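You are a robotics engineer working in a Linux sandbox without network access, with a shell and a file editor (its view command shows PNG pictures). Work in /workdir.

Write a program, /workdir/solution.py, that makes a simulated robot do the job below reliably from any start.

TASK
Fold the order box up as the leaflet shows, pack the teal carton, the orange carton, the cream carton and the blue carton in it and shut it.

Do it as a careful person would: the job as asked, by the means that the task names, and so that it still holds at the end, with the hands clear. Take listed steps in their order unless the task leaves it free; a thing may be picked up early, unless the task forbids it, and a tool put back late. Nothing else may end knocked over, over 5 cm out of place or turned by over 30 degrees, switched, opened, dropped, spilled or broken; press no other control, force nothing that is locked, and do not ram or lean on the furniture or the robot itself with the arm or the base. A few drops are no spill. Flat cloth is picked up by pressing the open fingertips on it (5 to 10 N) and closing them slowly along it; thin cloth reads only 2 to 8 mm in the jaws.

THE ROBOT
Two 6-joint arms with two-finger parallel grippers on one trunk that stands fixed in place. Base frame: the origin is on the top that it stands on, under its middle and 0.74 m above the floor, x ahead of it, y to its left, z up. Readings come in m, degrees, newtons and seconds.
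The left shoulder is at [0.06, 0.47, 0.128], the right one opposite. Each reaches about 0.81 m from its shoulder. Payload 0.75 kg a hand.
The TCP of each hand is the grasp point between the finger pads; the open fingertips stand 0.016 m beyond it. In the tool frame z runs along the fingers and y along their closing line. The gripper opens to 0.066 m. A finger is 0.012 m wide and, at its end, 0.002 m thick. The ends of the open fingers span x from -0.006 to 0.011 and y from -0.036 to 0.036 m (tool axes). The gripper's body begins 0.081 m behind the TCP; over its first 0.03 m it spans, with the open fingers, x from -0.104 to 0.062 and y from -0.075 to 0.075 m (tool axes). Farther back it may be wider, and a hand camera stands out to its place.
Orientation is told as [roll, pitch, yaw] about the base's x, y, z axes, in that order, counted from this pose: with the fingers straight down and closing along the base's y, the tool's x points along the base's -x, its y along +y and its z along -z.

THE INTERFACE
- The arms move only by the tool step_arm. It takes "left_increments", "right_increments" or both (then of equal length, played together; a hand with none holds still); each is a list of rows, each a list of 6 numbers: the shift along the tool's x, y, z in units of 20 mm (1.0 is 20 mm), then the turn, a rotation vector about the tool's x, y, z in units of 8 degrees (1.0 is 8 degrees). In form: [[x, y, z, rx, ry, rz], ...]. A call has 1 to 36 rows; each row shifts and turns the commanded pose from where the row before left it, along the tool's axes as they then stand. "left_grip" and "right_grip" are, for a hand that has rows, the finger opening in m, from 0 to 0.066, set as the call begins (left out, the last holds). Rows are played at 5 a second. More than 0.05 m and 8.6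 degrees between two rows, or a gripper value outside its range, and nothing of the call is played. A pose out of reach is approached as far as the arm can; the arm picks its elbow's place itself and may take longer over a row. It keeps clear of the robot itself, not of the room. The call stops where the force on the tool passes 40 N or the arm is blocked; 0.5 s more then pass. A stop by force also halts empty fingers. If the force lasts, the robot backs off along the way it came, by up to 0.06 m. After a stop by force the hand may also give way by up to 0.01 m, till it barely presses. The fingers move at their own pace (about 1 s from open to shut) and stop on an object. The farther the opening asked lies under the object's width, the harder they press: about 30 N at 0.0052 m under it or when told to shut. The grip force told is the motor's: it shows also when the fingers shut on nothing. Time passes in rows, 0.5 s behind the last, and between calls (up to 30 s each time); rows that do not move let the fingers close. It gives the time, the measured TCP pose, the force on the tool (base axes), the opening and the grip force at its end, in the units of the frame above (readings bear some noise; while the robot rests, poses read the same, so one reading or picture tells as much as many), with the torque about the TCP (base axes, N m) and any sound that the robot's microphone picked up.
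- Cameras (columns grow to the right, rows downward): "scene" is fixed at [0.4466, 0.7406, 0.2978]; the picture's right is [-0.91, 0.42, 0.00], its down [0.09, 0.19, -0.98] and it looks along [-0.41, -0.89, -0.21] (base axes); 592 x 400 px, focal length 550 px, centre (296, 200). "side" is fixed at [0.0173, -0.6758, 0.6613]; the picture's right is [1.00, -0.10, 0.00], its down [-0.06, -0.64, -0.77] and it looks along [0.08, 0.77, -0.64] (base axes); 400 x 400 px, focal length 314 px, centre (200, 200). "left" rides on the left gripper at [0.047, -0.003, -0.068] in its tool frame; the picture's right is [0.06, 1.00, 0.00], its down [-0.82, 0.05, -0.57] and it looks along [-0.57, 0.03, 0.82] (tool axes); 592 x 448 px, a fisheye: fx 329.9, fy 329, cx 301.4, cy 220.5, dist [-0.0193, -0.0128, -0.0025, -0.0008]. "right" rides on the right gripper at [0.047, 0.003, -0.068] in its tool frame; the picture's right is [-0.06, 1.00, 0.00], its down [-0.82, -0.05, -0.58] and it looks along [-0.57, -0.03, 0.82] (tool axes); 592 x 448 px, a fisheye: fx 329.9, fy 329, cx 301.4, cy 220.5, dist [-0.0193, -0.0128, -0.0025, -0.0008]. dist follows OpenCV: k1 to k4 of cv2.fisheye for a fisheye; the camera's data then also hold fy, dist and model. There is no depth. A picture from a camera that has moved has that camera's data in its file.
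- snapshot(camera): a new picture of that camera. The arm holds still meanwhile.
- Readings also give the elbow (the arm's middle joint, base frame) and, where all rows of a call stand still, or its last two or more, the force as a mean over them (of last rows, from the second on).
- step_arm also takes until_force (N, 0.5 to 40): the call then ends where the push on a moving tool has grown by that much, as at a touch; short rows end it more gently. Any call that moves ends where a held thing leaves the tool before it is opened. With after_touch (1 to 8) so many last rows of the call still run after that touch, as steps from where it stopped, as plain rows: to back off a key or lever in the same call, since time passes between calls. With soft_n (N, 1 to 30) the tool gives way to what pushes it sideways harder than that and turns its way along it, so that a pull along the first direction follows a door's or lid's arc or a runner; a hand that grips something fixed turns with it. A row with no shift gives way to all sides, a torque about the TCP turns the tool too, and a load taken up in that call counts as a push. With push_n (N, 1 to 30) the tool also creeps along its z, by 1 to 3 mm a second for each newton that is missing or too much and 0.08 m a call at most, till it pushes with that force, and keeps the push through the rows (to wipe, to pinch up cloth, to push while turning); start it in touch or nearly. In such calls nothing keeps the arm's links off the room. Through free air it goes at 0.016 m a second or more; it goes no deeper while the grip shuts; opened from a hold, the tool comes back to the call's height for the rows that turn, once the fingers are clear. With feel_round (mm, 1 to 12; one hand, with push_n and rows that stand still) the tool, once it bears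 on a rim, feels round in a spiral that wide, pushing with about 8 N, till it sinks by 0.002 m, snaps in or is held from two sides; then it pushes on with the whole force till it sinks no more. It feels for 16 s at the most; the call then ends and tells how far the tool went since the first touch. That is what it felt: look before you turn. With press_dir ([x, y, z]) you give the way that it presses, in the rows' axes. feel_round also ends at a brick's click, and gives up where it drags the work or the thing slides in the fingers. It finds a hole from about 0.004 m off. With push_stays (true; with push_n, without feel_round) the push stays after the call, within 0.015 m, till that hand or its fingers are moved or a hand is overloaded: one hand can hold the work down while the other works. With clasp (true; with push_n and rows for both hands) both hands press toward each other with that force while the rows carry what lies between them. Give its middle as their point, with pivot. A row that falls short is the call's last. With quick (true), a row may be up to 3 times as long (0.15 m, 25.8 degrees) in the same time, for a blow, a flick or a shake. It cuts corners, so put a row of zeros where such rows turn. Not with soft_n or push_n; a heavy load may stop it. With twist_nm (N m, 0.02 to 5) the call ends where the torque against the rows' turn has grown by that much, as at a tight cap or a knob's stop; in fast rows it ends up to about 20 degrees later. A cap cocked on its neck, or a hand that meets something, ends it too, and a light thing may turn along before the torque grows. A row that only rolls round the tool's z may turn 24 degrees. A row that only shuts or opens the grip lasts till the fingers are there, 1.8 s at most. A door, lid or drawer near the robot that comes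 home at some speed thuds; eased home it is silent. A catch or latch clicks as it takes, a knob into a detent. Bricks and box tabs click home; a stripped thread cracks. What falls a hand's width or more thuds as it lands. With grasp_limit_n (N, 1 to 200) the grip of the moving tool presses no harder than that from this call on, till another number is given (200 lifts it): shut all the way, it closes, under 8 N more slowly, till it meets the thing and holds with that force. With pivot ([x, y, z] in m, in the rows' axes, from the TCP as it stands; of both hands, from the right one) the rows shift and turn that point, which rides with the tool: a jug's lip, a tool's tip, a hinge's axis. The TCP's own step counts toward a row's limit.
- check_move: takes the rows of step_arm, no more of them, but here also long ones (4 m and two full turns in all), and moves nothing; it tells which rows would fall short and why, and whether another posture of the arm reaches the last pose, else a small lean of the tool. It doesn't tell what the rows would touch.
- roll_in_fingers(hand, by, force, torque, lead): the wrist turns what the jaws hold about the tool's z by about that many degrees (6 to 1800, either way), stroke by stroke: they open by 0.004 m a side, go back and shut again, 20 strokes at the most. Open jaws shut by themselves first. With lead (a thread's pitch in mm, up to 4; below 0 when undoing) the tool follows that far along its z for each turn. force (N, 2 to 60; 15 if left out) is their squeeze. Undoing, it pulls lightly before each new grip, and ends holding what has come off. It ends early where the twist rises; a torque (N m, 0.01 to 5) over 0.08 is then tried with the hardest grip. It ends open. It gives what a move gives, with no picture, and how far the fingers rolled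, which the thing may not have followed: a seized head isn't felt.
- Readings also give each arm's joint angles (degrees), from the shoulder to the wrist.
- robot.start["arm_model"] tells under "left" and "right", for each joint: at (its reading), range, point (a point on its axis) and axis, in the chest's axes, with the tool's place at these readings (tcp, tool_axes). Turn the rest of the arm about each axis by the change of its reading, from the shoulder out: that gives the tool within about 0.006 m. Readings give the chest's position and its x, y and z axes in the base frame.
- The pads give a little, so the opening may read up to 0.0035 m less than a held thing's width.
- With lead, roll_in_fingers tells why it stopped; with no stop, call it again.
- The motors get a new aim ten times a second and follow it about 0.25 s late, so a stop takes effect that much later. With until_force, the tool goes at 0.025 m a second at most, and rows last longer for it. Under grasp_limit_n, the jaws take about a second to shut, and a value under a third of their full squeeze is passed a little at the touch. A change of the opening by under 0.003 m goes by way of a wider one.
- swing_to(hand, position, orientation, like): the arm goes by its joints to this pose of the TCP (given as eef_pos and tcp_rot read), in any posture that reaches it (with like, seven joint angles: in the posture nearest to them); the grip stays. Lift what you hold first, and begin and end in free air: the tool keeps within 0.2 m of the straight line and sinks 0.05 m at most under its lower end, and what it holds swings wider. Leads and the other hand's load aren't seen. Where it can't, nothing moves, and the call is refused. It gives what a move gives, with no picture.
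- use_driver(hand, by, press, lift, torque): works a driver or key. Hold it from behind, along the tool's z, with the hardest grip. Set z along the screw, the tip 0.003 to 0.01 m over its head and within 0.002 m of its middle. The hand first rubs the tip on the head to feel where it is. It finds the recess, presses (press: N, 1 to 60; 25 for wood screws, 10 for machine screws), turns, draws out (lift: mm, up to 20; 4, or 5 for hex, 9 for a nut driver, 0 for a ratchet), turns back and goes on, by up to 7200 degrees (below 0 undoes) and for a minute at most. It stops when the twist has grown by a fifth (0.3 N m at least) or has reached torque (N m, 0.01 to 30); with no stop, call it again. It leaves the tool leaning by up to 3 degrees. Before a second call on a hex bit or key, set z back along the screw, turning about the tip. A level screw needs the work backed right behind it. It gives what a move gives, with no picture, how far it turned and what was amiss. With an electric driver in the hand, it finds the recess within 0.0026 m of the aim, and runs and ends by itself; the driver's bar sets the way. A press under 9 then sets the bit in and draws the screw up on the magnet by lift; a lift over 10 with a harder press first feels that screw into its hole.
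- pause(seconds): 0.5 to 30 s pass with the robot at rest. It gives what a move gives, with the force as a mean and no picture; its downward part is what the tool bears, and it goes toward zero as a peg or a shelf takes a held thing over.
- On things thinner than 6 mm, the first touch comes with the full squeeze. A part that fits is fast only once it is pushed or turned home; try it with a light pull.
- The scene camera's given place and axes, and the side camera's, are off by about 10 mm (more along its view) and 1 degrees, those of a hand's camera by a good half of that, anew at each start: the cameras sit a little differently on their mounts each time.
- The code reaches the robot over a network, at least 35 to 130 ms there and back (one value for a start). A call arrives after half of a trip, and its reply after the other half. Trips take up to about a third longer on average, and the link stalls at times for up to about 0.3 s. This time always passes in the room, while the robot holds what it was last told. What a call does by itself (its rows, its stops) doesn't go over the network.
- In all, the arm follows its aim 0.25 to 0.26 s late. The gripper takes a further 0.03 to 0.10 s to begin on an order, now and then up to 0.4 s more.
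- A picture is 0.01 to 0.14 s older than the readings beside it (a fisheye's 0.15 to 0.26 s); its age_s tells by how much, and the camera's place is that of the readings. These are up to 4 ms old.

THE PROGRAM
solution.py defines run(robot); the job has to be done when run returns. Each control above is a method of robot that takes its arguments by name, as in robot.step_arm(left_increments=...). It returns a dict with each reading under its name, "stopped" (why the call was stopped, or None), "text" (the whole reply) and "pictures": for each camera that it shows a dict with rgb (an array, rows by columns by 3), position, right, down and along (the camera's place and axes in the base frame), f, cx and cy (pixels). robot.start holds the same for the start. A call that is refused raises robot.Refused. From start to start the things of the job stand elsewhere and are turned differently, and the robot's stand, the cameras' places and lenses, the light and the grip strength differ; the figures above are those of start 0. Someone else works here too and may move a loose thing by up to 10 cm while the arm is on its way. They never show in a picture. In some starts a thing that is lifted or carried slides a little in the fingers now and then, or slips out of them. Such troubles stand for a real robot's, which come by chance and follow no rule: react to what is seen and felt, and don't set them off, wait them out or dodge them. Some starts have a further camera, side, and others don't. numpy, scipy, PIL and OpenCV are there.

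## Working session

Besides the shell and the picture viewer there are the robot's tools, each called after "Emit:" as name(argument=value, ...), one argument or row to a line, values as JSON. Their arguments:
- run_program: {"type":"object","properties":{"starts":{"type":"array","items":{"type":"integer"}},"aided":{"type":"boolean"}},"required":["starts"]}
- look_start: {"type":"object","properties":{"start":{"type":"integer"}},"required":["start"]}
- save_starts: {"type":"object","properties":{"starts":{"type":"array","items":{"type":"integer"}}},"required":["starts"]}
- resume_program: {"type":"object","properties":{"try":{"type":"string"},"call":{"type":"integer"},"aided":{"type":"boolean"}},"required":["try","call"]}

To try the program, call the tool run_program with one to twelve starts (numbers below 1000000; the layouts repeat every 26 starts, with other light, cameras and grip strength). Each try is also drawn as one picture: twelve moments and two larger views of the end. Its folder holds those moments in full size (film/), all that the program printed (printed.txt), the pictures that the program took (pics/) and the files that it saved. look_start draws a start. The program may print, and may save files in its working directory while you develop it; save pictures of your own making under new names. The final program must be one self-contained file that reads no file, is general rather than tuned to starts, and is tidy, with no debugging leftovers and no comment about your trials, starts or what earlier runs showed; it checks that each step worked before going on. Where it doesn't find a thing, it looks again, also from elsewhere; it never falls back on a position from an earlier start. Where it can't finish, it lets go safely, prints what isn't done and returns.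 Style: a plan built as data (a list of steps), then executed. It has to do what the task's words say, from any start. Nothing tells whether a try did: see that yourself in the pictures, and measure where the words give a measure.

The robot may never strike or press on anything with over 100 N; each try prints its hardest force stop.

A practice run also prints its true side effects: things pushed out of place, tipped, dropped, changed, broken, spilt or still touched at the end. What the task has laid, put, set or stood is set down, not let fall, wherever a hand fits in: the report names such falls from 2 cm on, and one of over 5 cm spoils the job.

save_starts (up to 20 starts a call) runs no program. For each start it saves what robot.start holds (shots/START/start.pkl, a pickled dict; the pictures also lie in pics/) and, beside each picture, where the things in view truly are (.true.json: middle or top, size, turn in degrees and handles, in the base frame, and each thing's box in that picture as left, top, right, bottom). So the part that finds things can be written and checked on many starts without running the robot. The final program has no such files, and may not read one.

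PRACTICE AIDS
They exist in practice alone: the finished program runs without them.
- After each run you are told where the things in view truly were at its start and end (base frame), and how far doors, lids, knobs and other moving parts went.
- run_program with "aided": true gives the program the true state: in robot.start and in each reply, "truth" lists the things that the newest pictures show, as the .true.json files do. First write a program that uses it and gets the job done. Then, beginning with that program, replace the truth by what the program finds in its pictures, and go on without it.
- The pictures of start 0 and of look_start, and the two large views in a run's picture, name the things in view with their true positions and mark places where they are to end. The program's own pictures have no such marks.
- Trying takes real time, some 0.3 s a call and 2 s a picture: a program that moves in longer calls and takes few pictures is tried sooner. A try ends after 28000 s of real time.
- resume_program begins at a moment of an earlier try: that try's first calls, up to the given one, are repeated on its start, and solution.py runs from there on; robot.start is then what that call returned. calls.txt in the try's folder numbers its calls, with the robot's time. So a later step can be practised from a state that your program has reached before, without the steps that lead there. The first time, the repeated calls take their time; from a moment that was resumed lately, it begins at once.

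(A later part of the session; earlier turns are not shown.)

```bash
cd /workdir; ls runs/004_start2 runs/004_start2/*/; cut -c1-400 runs/004_start2/printed.txt | head -70; cat runs/004_start2/calls.txt | cut -c1-200; python3 -c "
import cv2,glob,numpy as np
f=sorted(glob.glob('runs/004_start2/pics/*left.png'));print(f)
g=[cv2.imread(x) for x in f[-6:]]
cv2.imwrite('tmp/a.png',np.vstack([np.hstack(g[:3]),np.hstack(g[3:])]))"
```

```text
runs/004_start2:
calls.txt
film
film.png
pics
printed.txt
solution.py

runs/004_start2/film/:
00_0s.png
01_0s.png
02_6s.png
03_6s.png
04_12s.png
05_12s.png
06_17s.png
07_17s.png
08_18s.png
09_18s.png
10_20s.png
11_20s.png

runs/004_start2/pics/:
000_left.json
000_left.png
000_right.json
000_right.png
000_scene.json
000_scene.png
000_side.json
000_side.png
003_left.json
003_left.png
006_left.json
006_left.png
008_left.json
008_left.png
011_left.json
011_left.png
013_left.json
013_left.png
016_left.json
016_left.png
017_scene.json
017_scene.png
018_side.json
018_side.png
/workdir/runs/004_start2 True ['Refused', 'start']
['order box', 'teal carton', 'order box inside', 'orange carton', 'cream carton', 'blue carton', 'order box left lid wing', 'picking tray', 'order box left back ear', 'order box right lid wing', 'order box right back ear']
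left [0.3  0.25 0.25] [0, 0, 0] -> [0.2974, 0.2532, 0.2467] [0.6, 0.3, -0.4] [-5.0, 4.8, -5.0] None 2.4 [] 1.54
t: 2.4
left_eef_pos: [0.2974, 0.2532, 0.2467]
left_tcp_rot: [0.6, 0.3, -0.4]
left_wrist_force: [-5.0, 4.8, -5.0]
left_moment: [-0.11, 0.02, -0.11]
left_grip_width: 0.0659
left_grasp_force: 0.1
left_joint angles: [42.6, -6.8, 0.0, 94.2, -0.2, 93.2, 42.1]
left_elbow: [0.078, 0.4541, 0.4328]
right_eef_pos: [0.4061, -0.4248, 0.2531]
right_tcp_rot: [-0.1, 1.2, 0.0]
right_wrist_force: [3.7, 1.1, 2.6]
right_moment: [-0.02, 0.05, 0.02]
right_grip_width: 0.0659
right_grasp_force: 0.0
right_joint angles: [7.4, -1.0, 0.0, 86.5, 0.0, 95.8, 7.4]
right_elbow: [0.114, -0.4631, 0.4291]
left joints allow a turn about the tool's z of: [210.0, -130.0]
chest position: [-0.0001, 0.0, 0.1281]
chest axes: [[1.0, 0.0, 0.0], [0.0, 1.0, 0.0], [0.0, 0.0, 1.0]]
['stopped', 'text', 't', 'left_eef_pos', 'left_tcp_rot', 'left_wrist_force', 'left_moment', 'left_grip_width', 'left_grasp_force', 'left_joint angles', 'left_elbow', 'right_eef_pos', 'right_tcp_rot', 'right_wrist_force', 'right_moment', 'right_grip_width', 'right_grasp_force', 'right_joint angles', 'right_elbow', "left joints allow a turn about the tool's z of", 'chest position', 'chest axes', 'tr
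left [0.3  0.12 0.22] [0, 0, 0] -> [0.2992, 0.1227, 0.2153] [0.8, -0.1, 0.0] [-5.4, 9.2, -5.9] None 4.0 [] 1.11
taken
left [0.32 0.12 0.22] [0, -35, 0] -> [0.3206, 0.1183, 0.2115] [2.0, -34.6, -1.1] [5.2, -9.3, 2.0] None 5.7 [] 1.18
left [0.3  0.1  0.22] [0, 35, 0] -> [0.2999, 0.1011, 0.2167] [0.9, 34.1, 0.2] [-11.3, 12.1, -5.2] None 8.7 [] 1.72
left [0.2  0.1  0.15] [0, 0, -90] -> [0.2033, 0.1006, 0.141] [0.3, 1.5, -89.3] [4.4, -10.1, 1.6] None 12.2 [] 2.27
left [0.15 0.1  0.1 ] [0, 0, -150] -> [0.156, 0.1018, 0.0965] [-0.4, 1.2, -149.3] [0.8, -4.0, 1.6] None 14.7 [] 1.84
left [0.05 0.15 0.05] [0, 0, -90] -> [0.0559, 0.1522, 0.0414] [1.4, 1.3, -90.3] [1.1, -8.6, -1.3] None 17.3 [] 1.81
[0.0554, 0.1521, 0.0413] [1.2, 1.3, -90.2]
[0.0553, 0.1524, 0.0413] [1.2, 1.3, -90.2]
[0.0553, 0.1525, 0.0413] [1.2, 1.3, -90.2]
left hand would fall short: row 1 (row 1: the arm would meet the robot's body; short by 0.096 m and 0.0 degrees; another posture of the arm reaches the last pose)
[{'name': 'order box', 'centre': [0.154, 0.023, 0.002], 'size': [0.193, 0.143, 0.003], 'yaw': -84.0, 'tilt': 0, 'foot_top_z': [0.0, 0.003]}, {'name': 'teal carton', 'centre': [0.082, -0.196, 0.014], 'size': [0.058, 0.042, 0.02], 'yaw': -92.0, 'tilt': 0, 'foot_top_z': [0.004, 0.024]}, {'name': 'order box inside', 'top': [0.156, 0.023, 0.003], 'size': [0.166, 0.106], 'yaw': -84.0}, {'name': 'orange 
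1 2.4 s step_arm
2 4.0 s step_arm
3 4.1 s snapshot
4 5.7 s step_arm
5 5.8 s snapshot
6 8.7 s step_arm
7 8.8 s snapshot
8 12.2 s step_arm
9 12.3 s snapshot
10 14.7 s step_arm
11 14.8 s snapshot
12 17.3 s step_arm
13 17.4 s snapshot
14 17.5 s snapshot
15 17.6 s snapshot
16 18.4 s step_arm
17 19.3 s step_arm
18 20.1 s step_arm
19 20.2 s check_move
['runs/004_start2/pics/000_left.png', 'runs/004_start2/pics/003_left.png', 'runs/004_start2/pics/006_left.png', 'runs/004_start2/pics/008_left.png', 'runs/004_start2/pics/011_left.png', 'runs/004_start2/pics/013_left.png', 'runs/004_start2/pics/016_left.png']
```

View /workdir/tmp/a.png

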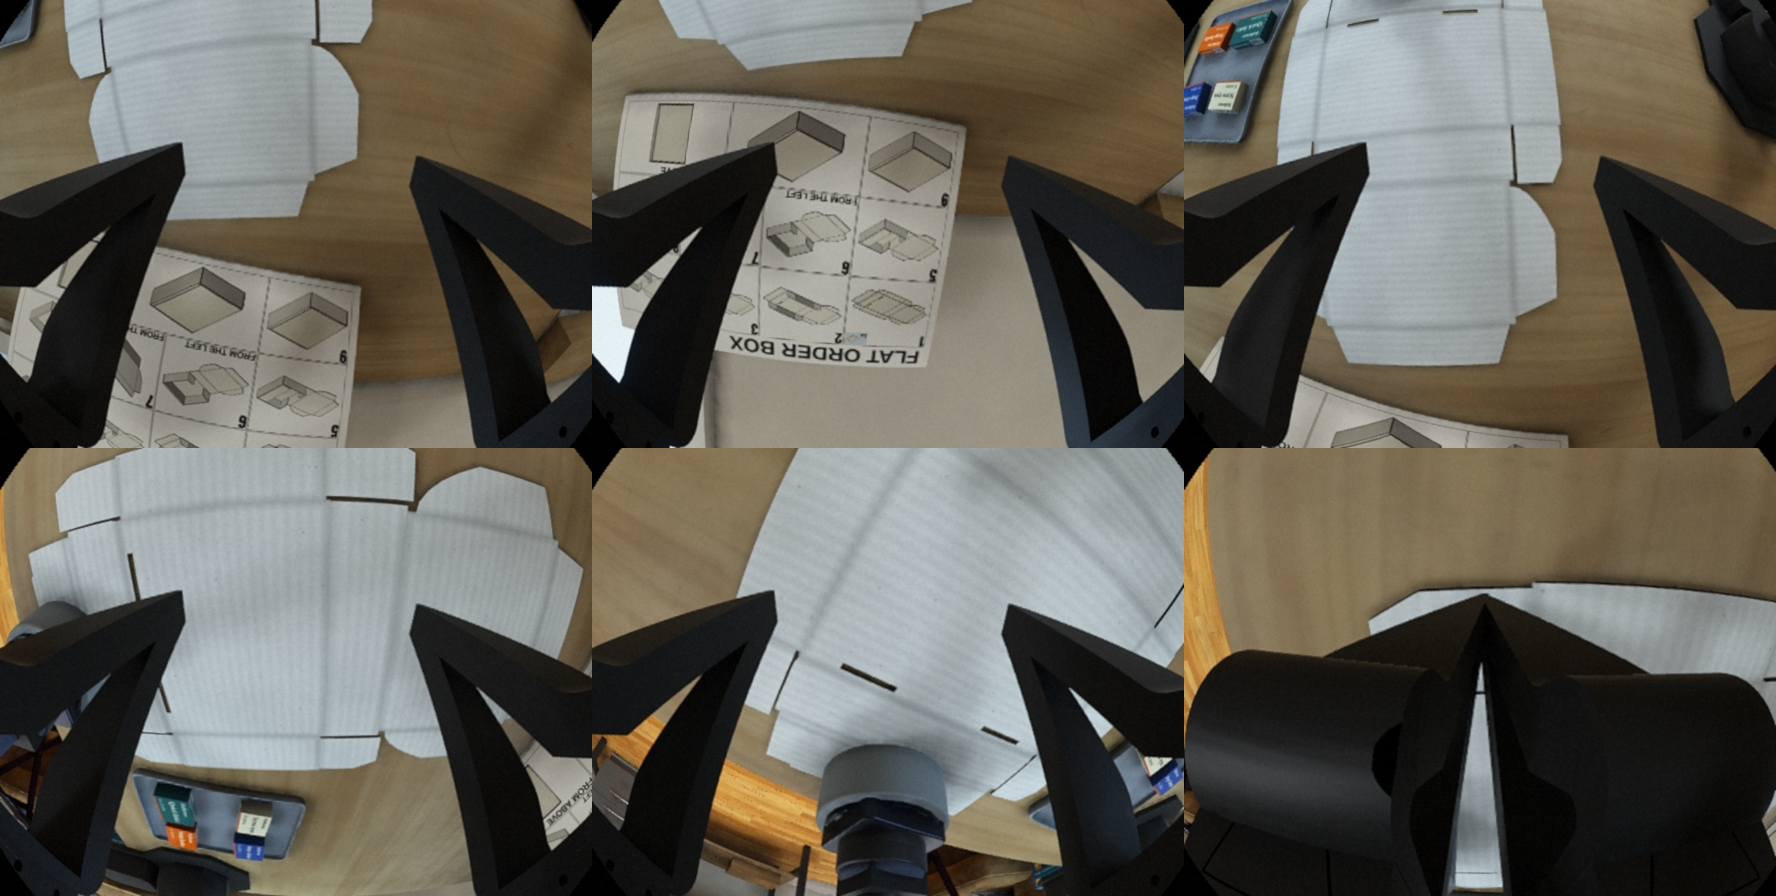

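View /workdir/runs/004_start2/film.png

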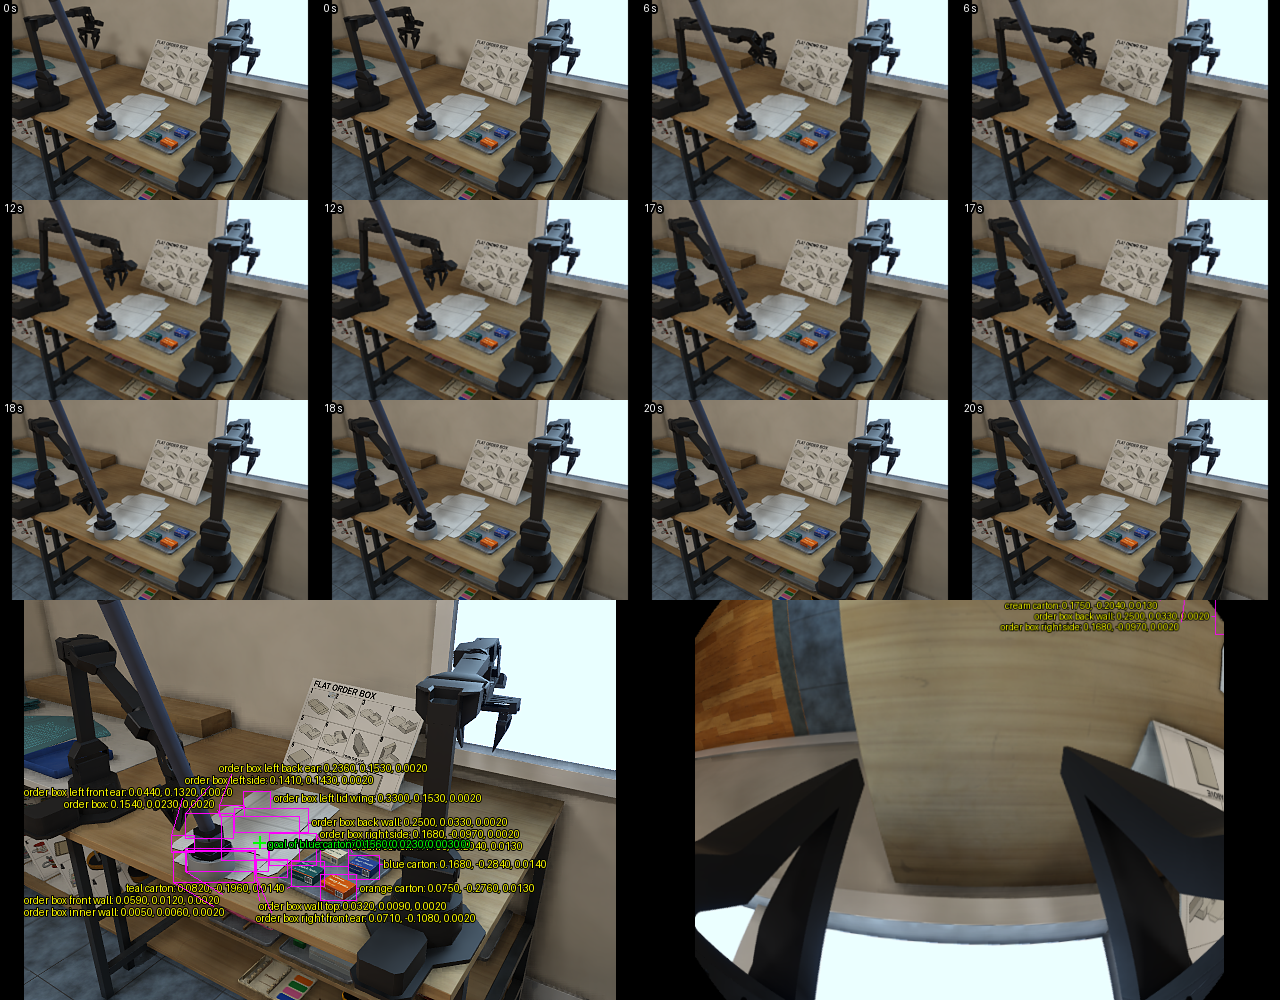

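```bash
cd /workdir; mkdir -p dev; cat > dev/lib0.py <<'E'
import numpy as np, os, sys, cv2, time, pickle
from scipy.spatial.transform import Rotation as Ro
np.set_printoptions(precision=4,suppress=True,linewidth=200)
R0=np.diag([-1.,1,-1])
def rot(e): return Ro.from_euler('xyz',e,degrees=True).as_matrix()@R0
def rpy(R): return Ro.from_matrix(R@R0).as_euler('xyz',degrees=True)
def Rz(a): return Ro.from_euler('z',a,degrees=True).as_matrix()
def Ry(a): return Ro.from_euler('y',a,degrees=True).as_matrix()
def Rx(a): return Ro.from_euler('x',a,degrees=True).as_matrix()
def ori(head,tilt=0,spin=0): return Rz(head)@Ry(-tilt)@R0@Rz(spin)
HANDS=('left','right')
class Bot:
    def __init__(s,robot,cmd=None):
        s.robot=robot; s.r=robot.start; s.log=[]
        s.cmd=cmd or {h:(np.array(s.r[h+'_eef_pos']),rot(s.r[h+'_tcp_rot'])) for h in HANDS}
        s.truth={}; s.take(s.r); s.n=0
    def take(s,r):
        for t in r.get('truth') or []: s.truth[t['name'].replace('order box ','')]=t
    def seg(s,a,b,n):
        rv=Ro.from_matrix(a[1].T@b[1]).as_rotvec()
        return [(a[0]+(b[0]-a[0])*i/n,a[1]@Ro.from_rotvec(rv*i/n).as_matrix()) for i in range(1,n+1)]
    def need(s,a,b,step,ang):
        rv=Ro.from_matrix(a[1].T@b[1]).as_rotvec()
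        return int(max(1,np.ceil(np.linalg.norm(b[0]-a[0])/step-1e-6),np.ceil(np.degrees(np.linalg.norm(rv))/ang-1e-6)))
    def go(s,paths,grip={},step=.03,ang=7,tag='',**k):
        """paths: hand -> list of (tcp, R), equal lengths"""
        cur={h:s.cmd[h] for h in paths}; P={h:[] for h in paths}
        for i in range(len(next(iter(paths.values())))):
            n=max(s.need(cur[h],paths[h][i],step,ang) for h in paths)
            for h in paths: P[h]+=s.seg(cur[h],paths[h][i],n); cur[h]=paths[h][i]
        N=len(next(iter(P.values())))
        for i0 in range(0,N,36):
            kw={}
            for h in P:
                rows=[];a=s.cmd[h]
                for b in P[h][i0:i0+36]:
                    rows.append([float(x) for x in list(a[1].T@(b[0]-a[0])/.02)+list(np.degrees(Ro.from_matrix(a[1].T@b[1]).as_rotvec())/8)]);a=b
                kw[h+'_increments']=rows; s.cmd[h]=a
                if h in grip: kw[h+'_grip']=grip[h]
            r=s.r=s.robot.step_arm(**kw,**k); s.n+=1; s.take(r)
            s.log.append(('move',tag,dict(s.cmd),{a:b for a,b in r.items() if a!='pictures'}))
            print(s.n,tag,' | '.join(f"{h[0]} e={np.round((r[h+'_eef_pos']-s.cmd[h][0])*1e3,1)} F={r[h+'_wrist_force']} w={r[h+'_grip_width']}" for h in P),r['stopped'] or '')
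            if r['stopped']:
                print(r['text'][:400])
                for h in P: s.cmd[h]=(np.array(r[h+'_eef_pos']),rot(r[h+'_tcp_rot']))
                break
        return r
    def snap(s,cam,tag=''):
        r=s.robot.snapshot(camera=cam); s.n+=1; s.take(r)
        s.log.append(('pic',tag,cam,r['pictures'][cam],{a:b for a,b in s.r.items() if a!='pictures'},r.get('truth')))
        return r['pictures'][cam]
    def ang(s):
        t=s.truth['order box']
        print('    box',t['centre'],t['yaw'],t['tilt'],{''.join(w[0] for w in n.split()):t['now'] for n,t in s.truth.items() if abs(t.get('now',0))>.5})
    def save(s): pickle.dump((s.log,s.robot.start.get('arm_model')),open('log.pkl','wb'))
E
cat > solution.py <<'E'
import sys; sys.path.insert(0,'/workdir/dev')
from lib0 import *
def run(robot):
    b=Bot(robot)
    try: main(b)
    finally: b.save()
def main(b):
    t=b.truth['order box']; c=np.array(t['centre'])*[1,1,0]; yaw=t['yaw']; M=Rz(yaw)
    def P(u,v,z,head,tilt=0,spin=0):
        R=M@ori(head,tilt,spin); return (c+M@[u,v,z]-.016*R[:,2],R)
    L,Rr='left','right'
    b.go({L:[P(-.2,.05,.2,0)],Rr:[P(.2,.05,.2,180)]})
    rng=np.random.default_rng(0)
    for h,sg in((L,-1),(Rr,1)):
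        hd=0 if sg<0 else 180
        for (u,v,z,dh,tl,sp) in [(.15,.05,.2,0,0,0),(.05,.05,.2,0,-10,0),(.1,.05,.25,0,-20,0),(.15,0,.1,0,0,0),(.17,.06,.06,0,20,0),(.12,0,.1,0,30,0),(.1,0,.15,0,0,60),(.1,.05,.15,0,0,-60),(.1,.1,.12,30,30,0),(.08,0,.12,0,30,80),(.05,0.1,.12,0,30,-80),(0,0.08,.1,0,0,0),(-.03,0.08,.12,0,10,-30),(.2,.05,.2,0,0,0)]:
            b.go({h:[P(sg*u,v,z,hd+dh*-sg,tl,sp)]}); b.snap(h)
    b.go({L:[P(-.17,0,.03,0,20)],Rr:[P(.03,0,.03,180,30)]},grip={L:0,Rr:0})
    for z in (.02,.01,.005,0,-.005,-.01): b.go({L:[P(-.17,0,z,0,20)],Rr:[P(.03,0,z,180,30)]},tag=f'z{z}')
    b.snap(L);b.snap(Rr)
    b.go({L:[P(-.17,0,0,0,20)]})
    for u in (-.155,-.145,-.14): b.go({L:[P(u,0,0,0,20)]},tag=f'u{u}');b.ang()
    b.snap(L); b.ang()
    for u,z in((-.138,.008),(-.135,.015),(-.13,.025),(-.12,.03),(-.11,.035),(-.1,.035),(-.09,.035)):
        b.go({L:[P(u,0,z,0,20)]},tag=f'u{u}');b.ang()
    b.snap('side');b.snap(Rr);b.ang()
    b.go({L:[P(-.17,0,.05,0,20)]});b.ang()
    b.robot.pause(seconds=10)
    b.snap(Rr);b.ang()
E
```

```text
(no output)
```

Emit:
run_program(
  starts=[2],
  aided=true,
)

```text
start 2: the program ran to its end; ended at 103 s after 83 calls; force stops 5, the hardest at 58 N; side effects: none; picture: runs/005_start2/film.png
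truly, at the start (base frame, m): order box middle [0.154, 0.023, 0.002], turned -84.0 degrees; teal carton middle [0.082, -0.196, 0.014], turned -92.0 degrees; order box inside top [0.156, 0.023, 0.003], turned -84.0 degrees; orange carton middle [0.075, -0.276, 0.013], turned -98.0 degrees; cream carton middle [0.175, -0.204, 0.013], turned -98.0 degrees; blue carton middle [0.168, -0.284, 0.014], turned -92.0 degrees; order box left lid wing middle [0.33, 0.153, 0.002], turned to 0.0 degrees (shut 90.0, open 0.0); picking tray middle [0.126, -0.24, 0.006], turned -95.0 degrees; order box left back ear middle [0.236, 0.153, 0.002], turned to 0.0 degrees (shut 90.0, open 0.0); order box right lid wing middle [0.355, -0.066, 0.002], turned to 0.0 degrees (shut 90.0, open 0.0); order box right back ear middle [0.262, -0.087, 0.002], turned to 0.0 degrees (shut 90.0, open 0.0)
truly, at the end (base frame, m): order box middle [0.155, 0.025, 0.002], turned -84.0 degrees; teal carton middle [0.082, -0.196, 0.014], turned -92.0 degrees; order box inside top [0.157, 0.025, 0.003], turned -84.0 degrees; orange carton middle [0.075, -0.276, 0.013], turned -98.0 degrees; cream carton middle [0.175, -0.204, 0.013], turned -98.0 degrees; blue carton middle [0.168, -0.284, 0.014], turned -92.0 degrees; order box left side middle [0.142, 0.145, 0.002], turned to 0.1 degrees (shut 90.0, open 0.0); order box back wall middle [0.25, 0.035, 0.002], turned to 0.0 degrees (shut 90.0, open 0.0); order box right side middle [0.168, -0.095, 0.002], turned to 0.1 degrees (shut 90.0, open 0.0); order box front wall middle [0.06, 0.014, 0.002], turned to 0.2 degrees (shut 90.0, open 0.0); order box left front ear middle [0.045, 0.134, 0.002], turned to 0.0 degrees (shut 90.0, open 0.0); order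 box left back ear middle [0.236, 0.155, 0.002], turned to 0.1 degrees (shut 90.0, open 0.0); order box wall top middle [0.033, 0.011, 0.002], turned to -0.0 degrees (shut 90.0, open 0.0); order box right back ear middle [0.263, -0.084, 0.002], turned to 0.0 degrees (shut 90.0, open 0.0); order box right front ear middle [0.071, -0.106, 0.002], turned to -0.0 degrees (shut 90.0, open 0.0); order box inner wall middle [0.006, 0.008, 0.002], turned to -0.0 degrees (shut 90.0, open 0.0)
truly, parts that move: order box left lid wing turns from 90 (shut) to 0 (open) degrees: 0 at the start, 0 to 0 on the way, 0 at the end; order box left back ear turns from 90 (shut) to 0 (open) degrees: 0 at the start, 0 to 0.1 on the way, 0.1 at the end; order box right lid wing turns from 90 (shut) to 0 (open) degrees: 0 at the start, 0 to 0 on the way, 0 at the end; order box right back ear turns from 90 (shut) to 0 (open) degrees: 0 at the start, 0 to 0 on the way, 0 at the end; order box left side turns from 90 (shut) to 0 (open) degrees: 0 at the start, 0 to 0.1 on the way, 0.1 at the end; order box right side turns from 90 (shut) to 0 (open) degrees: 0 at the start, 0 to 0.1 on the way, 0.1 at the end; order box left front ear turns from 90 (shut) to 0 (open) degrees: -0 at the start, -0 to -0 on the way, 0 at the end; order box right front ear turns from 90 (shut) to 0 (open) degrees: -0 at the start, -0 to -0 on the way, -0 at the end
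03
left_grasp_force: 0.9
left_joint angles: [70.6, -7.1, 0.0, 146.2, 10.7, 22.5, -22.0]
left_elbow: [0.0669, 0.4489, 0.433]
right_eef_pos: [0.1636, 0.0007, 0.0217]
right_tcp_rot: [-1.5, -32.9, 96.4]
right_wrist_force: [0.2, 0.1, 0.4
    box [0.155, 0.025, 0.002] -84.0 0 {}
69 u-0.145 l e=[ 1.9 24.9  3. ] F=[1.9, -0.6, 2.7] w=0.0 stopped in row 1 (left hand): the force on the tool passed its limit at 46 N (the readings are from after the stop); the commanded pose is now the measured one
t: 83.4
left_eef_pos: [0.1402, 0.1975, 0.018]
left_tcp_rot: [0.0, -19.0, -83.4]
left_wrist_force: [1.9, -0.6, 2.7]
left_moment: [0.15, 0.09, -0.06]
left_grip_width: 0.0
left_grasp_force: 0.1
left_joint angles: [70.7, -6.9, 0.0, 145.8, 10.6, 22.9, -21.8]
left_elbow: [0.068, 0.4479, 0.4331]
right_eef_pos: [0.1636, 0.0006, 0.0217]
right_tcp_rot: [-1.5, -32.9, 96.4]
right_wrist_force: [-0.1, 1.1, -0.4
    box [0.155, 0.025, 0.002] -84.0 0 {}
70 u-0.14 l e=[ 1.5 29.5  2.9] F=[-1.8, 3.1, 5.0] w=0.0003 stopped in row 2 (left hand): the force on the tool passed its limit at 58 N (the readings are from after the stop); the commanded pose is now the measured one
t: 84.5
left_eef_pos: [0.1403, 0.1972, 0.0179]
left_tcp_rot: [-0.4, -18.3, -82.4]
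left_wrist_force: [-1.8, 3.1, 5.0]
left_moment: [-0.06, 0.02, 0.2]
left_grip_width: 0.0003
left_grasp_force: 1.0
left_joint angles: [70.8, -6.6, 0.0, 145.3, 10.0, 23.8, -20.3]
left_elbow: [0.068, 0.4469, 0.4329]
right_eef_pos: [0.1636, 0.0006, 0.0217]
right_tcp_rot: [-1.5, -32.9, 96.4]
right_wrist_force: [0.2, 0.7, 0
    box [0.155, 0.025, 0.002] -84.0 0 {}
    box [0.155, 0.025, 0.002] -84.0 0 {}
72 u-0.138 l e=[-0.7  4.8 -0.6] F=[-1.0, 6.9, 1.4] w=0.0 
    box [0.155, 0.025, 0.002] -84.0 0 {}
73 u-0.135 l e=[-0.5  4.8 -4.4] F=[1.5, 1.7, -5.4] w=0.0 
    box [0.155, 0.025, 0.002] -84.0 0 {}
74 u-0.13 l e=[ 0.1  5.9 -5.4] F=[2.2, 1.1, -6.2] w=0.0 
    box [0.155, 0.025, 0.002] -84.0 0 {}
75 u-0.12 l e=[-0.1  5.  -0.9] F=[0.0, 7.4, -0.7] w=0.0 
    box [0.155, 0.025, 0.002] -84.0 0 {}
76 u-0.11 l e=[-0.1  3.7 -0.7] F=[-0.1, 7.0, 0.3] w=0.0 
    box [0.155, 0.025, 0.002] -84.0 0 {}
77 u-0.1 l e=[-0.9  3.8 -1.1] F=[-0.1, 7.3, -0.3] w=0.0 
    box [0.155, 0.025, 0.002] -84.0 0 {}
78 u-0.09 l e=[-1.   3.6 -0.5] F=[-0.6, 6.9, -0.2] w=0.0 
    box [0.155, 0.025, 0.002] -84.0 0 {}
    box [0.155, 0.025, 0.002] -84.0 0 {}
81  l e=[-0.5 -3.9 -0.3] F=[-0.6, -6.7, -0.3] w=0.0 
    box [0.155, 0.025, 0.002] -84.0 0 {}
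    box [0.155, 0.025, 0.002] -84.0 0 {}
```

```bash
cd /workdir; grep -E '^[0-9]+ ' runs/005_start2/printed.txt | cut -c1-260 | head -48;  python3 -c "
import cv2,glob,numpy as np
f=sorted(glob.glob('runs/005_start2/pics/*.png'));print(f[-7:])
g=[cv2.resize(cv2.imread(x),(592,448)) for x in f[-6:]]
cv2.imwrite('tmp/a.png',np.vstack([np.hstack(g[:3]),np.hstack(g[3:])]))"
```

```text
1  l e=[-0.3  5.4 -4.4] F=[-2.6, 5.0, -3.6] w=0.0659 | r e=[ 1.2 -4.2 -2.9] F=[-3.9, -6.9, -3.5] w=0.0659 
2  l e=[ 0.7  5.  -4.9] F=[-1.6, 6.7, -4.4] w=0.0659 
4  l e=[ 1.   3.8 -6.9] F=[-3.2, 10.4, -5.6] w=0.0659 
6  l e=[ -0.4  -1.8 -12.2] F=[-1.0, -1.1, -4.6] w=0.0659 
8  l e=[ 5.3  2.1 -3.6] F=[2.5, -7.5, -0.3] w=0.0659 
10  l e=[ 3.4  1.5 -2.9] F=[3.8, -7.2, -0.8] w=0.0659 
12  l e=[  3.3   6.6 -11.7] F=[1.7, 2.0, -4.8] w=0.0659 
14  l e=[ 1.7  3.5 -4.9] F=[-2.4, 8.4, -3.5] w=0.0659 
16  l e=[-1.5  2.7 -4.9] F=[-3.1, 8.2, -3.2] w=0.0659 
18  l e=[-0.8  0.6 -5. ] F=[2.1, -8.1, 0.8] w=0.0659 
20  l e=[ 4.1  5.6 -7. ] F=[-1.8, 7.2, -1.7] w=0.0659 
22  l e=[-2.1  3.3 -6.6] F=[-4.9, 6.3, -1.9] w=0.0659 
24  l e=[ 3.2  3.6 -6.8] F=[-3.8, 10.4, -2.4] w=0.0659 
26  l e=[  3.4   3.7 -17.5] F=[3.2, -4.2, -1.8] w=0.0659 
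28  l e=[ 0.5 -3.3 -4.5] F=[1.4, -7.6, 2.4] w=0.0659 
30  r e=[ 1.7 -4.6 -3.6] F=[-3.0, -8.7, -3.9] w=0.0659 
32  r e=[ 2.9 -1.4 -6.1] F=[-3.7, -14.3, -4.9] w=0.0659 
34  r e=[ -0.3   9.2 -22. ] F=[0.2, -1.7, -5.7] w=0.0659 
36  r e=[  0.8  10.9 -17.2] F=[1.8, 9.9, -0.6] w=0.0659 
38  r e=[  1.3  12.5 -15.7] F=[4.5, 7.0, -1.3] w=0.0659 
40  r e=[  2.6  10.2 -17.1] F=[4.2, 7.8, -2.5] w=0.0659 
42  r e=[  1.5   5.7 -13.8] F=[-1.8, -8.8, -2.3] w=0.0659 
44  r e=[ -0.8   6.2 -12.9] F=[-5.2, -8.7, -3.2] w=0.0659 
46  r e=[  3.4   7.8 -17. ] F=[6.2, 7.6, -1.0] w=0.0659 
48  r e=[  4.    8.1 -17. ] F=[4.6, 8.5, -0.7] w=0.0659 
50  r e=[ -2.5   6.5 -12.6] F=[-5.5, -7.5, 0.5] w=0.0659 
52  r e=[  2.8   7.1 -12.8] F=[-4.0, -15.4, -2.4] w=0.0659 
54  r e=[ -0.8   7.3 -27.5] F=[-0.3, -0.3, -3.9] w=0.0659 
56  r e=[ -0.5  10.6 -18.3] F=[3.6, 8.8, 2.4] w=0.0659 
58  l e=[6.  1.6 0.6] F=[0.6, -1.6, 3.8] w=0.0 | r e=[ 4.8 10.7 -9.3] F=[0.1, 0.6, 4.2] w=0.0 
59 z0.02 l e=[4.8 1.7 0.2] F=[-2.0, -1.3, 4.1] w=0.0 | r e=[ 5.3 11.6 -9.2] F=[-0.6, 0.1, 3.7] w=0.0 
60 z0.01 l e=[4.9 0.7 0.4] F=[-0.7, -0.6, 4.1] w=0.0 | r e=[ 5.5 14.2 -3.4] F=[-0.4, -0.7, 9.7] w=0.0 
61 z0.005 l e=[ 4.6  1.4 -0.1] F=[-1.0, -2.2, 4.3] w=0.0 | r e=[ 6.4 15.9  1.5] F=[-1.5, -4.1, 14.4] w=0.0 
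62 z0 l e=[5.  1.4 2.9] F=[-1.7, 7.5, 23.1] w=0.0 | r e=[ 6.7 18.   6.3] F=[-2.0, -9.3, 18.5] w=0.0 
63 z-0.005 l e=[6.6 1.5 7.9] F=[2.5, 0.0, -1.1] w=0.0002 | r e=[ 7.2 19.9 11.3] F=[-0.6, 1.0, 2.5] w=0.0 stopped in row 1 (left hand): the force on the tool passed its limit at 46 N (the readings are from after the stop); the commanded pose is now the measured
64 z-0.01 l e=[ 4.9  1.4 12.8] F=[2.1, 0.0, 0.6] w=0.0 | r e=[ 5.5 15.1 17.6] F=[-2.9, -7.2, 4.0] w=0.0 stopped in row 1 (left hand): the force on the tool passed its limit at 53 N (the readings are from after the stop); the commanded pose is now the measured 
67  l e=[4.4 1.  2.9] F=[-0.5, 11.9, 13.9] w=0.0003 
68 u-0.155 l e=[ 3.2 15.5  2.9] F=[1.5, -0.6, 2.7] w=0.0003 stopped in row 1 (left hand): the force on the tool passed its limit at 47 N (the readings are from after the stop); the commanded pose is now the measured one
69 u-0.145 l e=[ 1.9 24.9  3. ] F=[1.9, -0.6, 2.7] w=0.0 stopped in row 1 (left hand): the force on the tool passed its limit at 46 N (the readings are from after the stop); the commanded pose is now the measured one
70 u-0.14 l e=[ 1.5 29.5  2.9] F=[-1.8, 3.1, 5.0] w=0.0003 stopped in row 2 (left hand): the force on the tool passed its limit at 58 N (the readings are from after the stop); the commanded pose is now the measured one
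72 u-0.138 l e=[-0.7  4.8 -0.6] F=[-1.0, 6.9, 1.4] w=0.0 
73 u-0.135 l e=[-0.5  4.8 -4.4] F=[1.5, 1.7, -5.4] w=0.0 
74 u-0.13 l e=[ 0.1  5.9 -5.4] F=[2.2, 1.1, -6.2] w=0.0 
75 u-0.12 l e=[-0.1  5.  -0.9] F=[0.0, 7.4, -0.7] w=0.0 
76 u-0.11 l e=[-0.1  3.7 -0.7] F=[-0.1, 7.0, 0.3] w=0.0 
77 u-0.1 l e=[-0.9  3.8 -1.1] F=[-0.1, 7.3, -0.3] w=0.0 
78 u-0.09 l e=[-1.   3.6 -0.5] F=[-0.6, 6.9, -0.2] w=0.0 
81  l e=[-0.5 -3.9 -0.3] F=[-0.6, -6.7, -0.3] w=0.0 
['runs/005_start2/pics/069_right.png', 'runs/005_start2/pics/079_left.png', 'runs/005_start2/pics/080_right.png', 'runs/005_start2/pics/085_left.png', 'runs/005_start2/pics/094_side.png', 'runs/005_start2/pics/095_right.png', 'runs/005_start2/pics/100_right.png']
```

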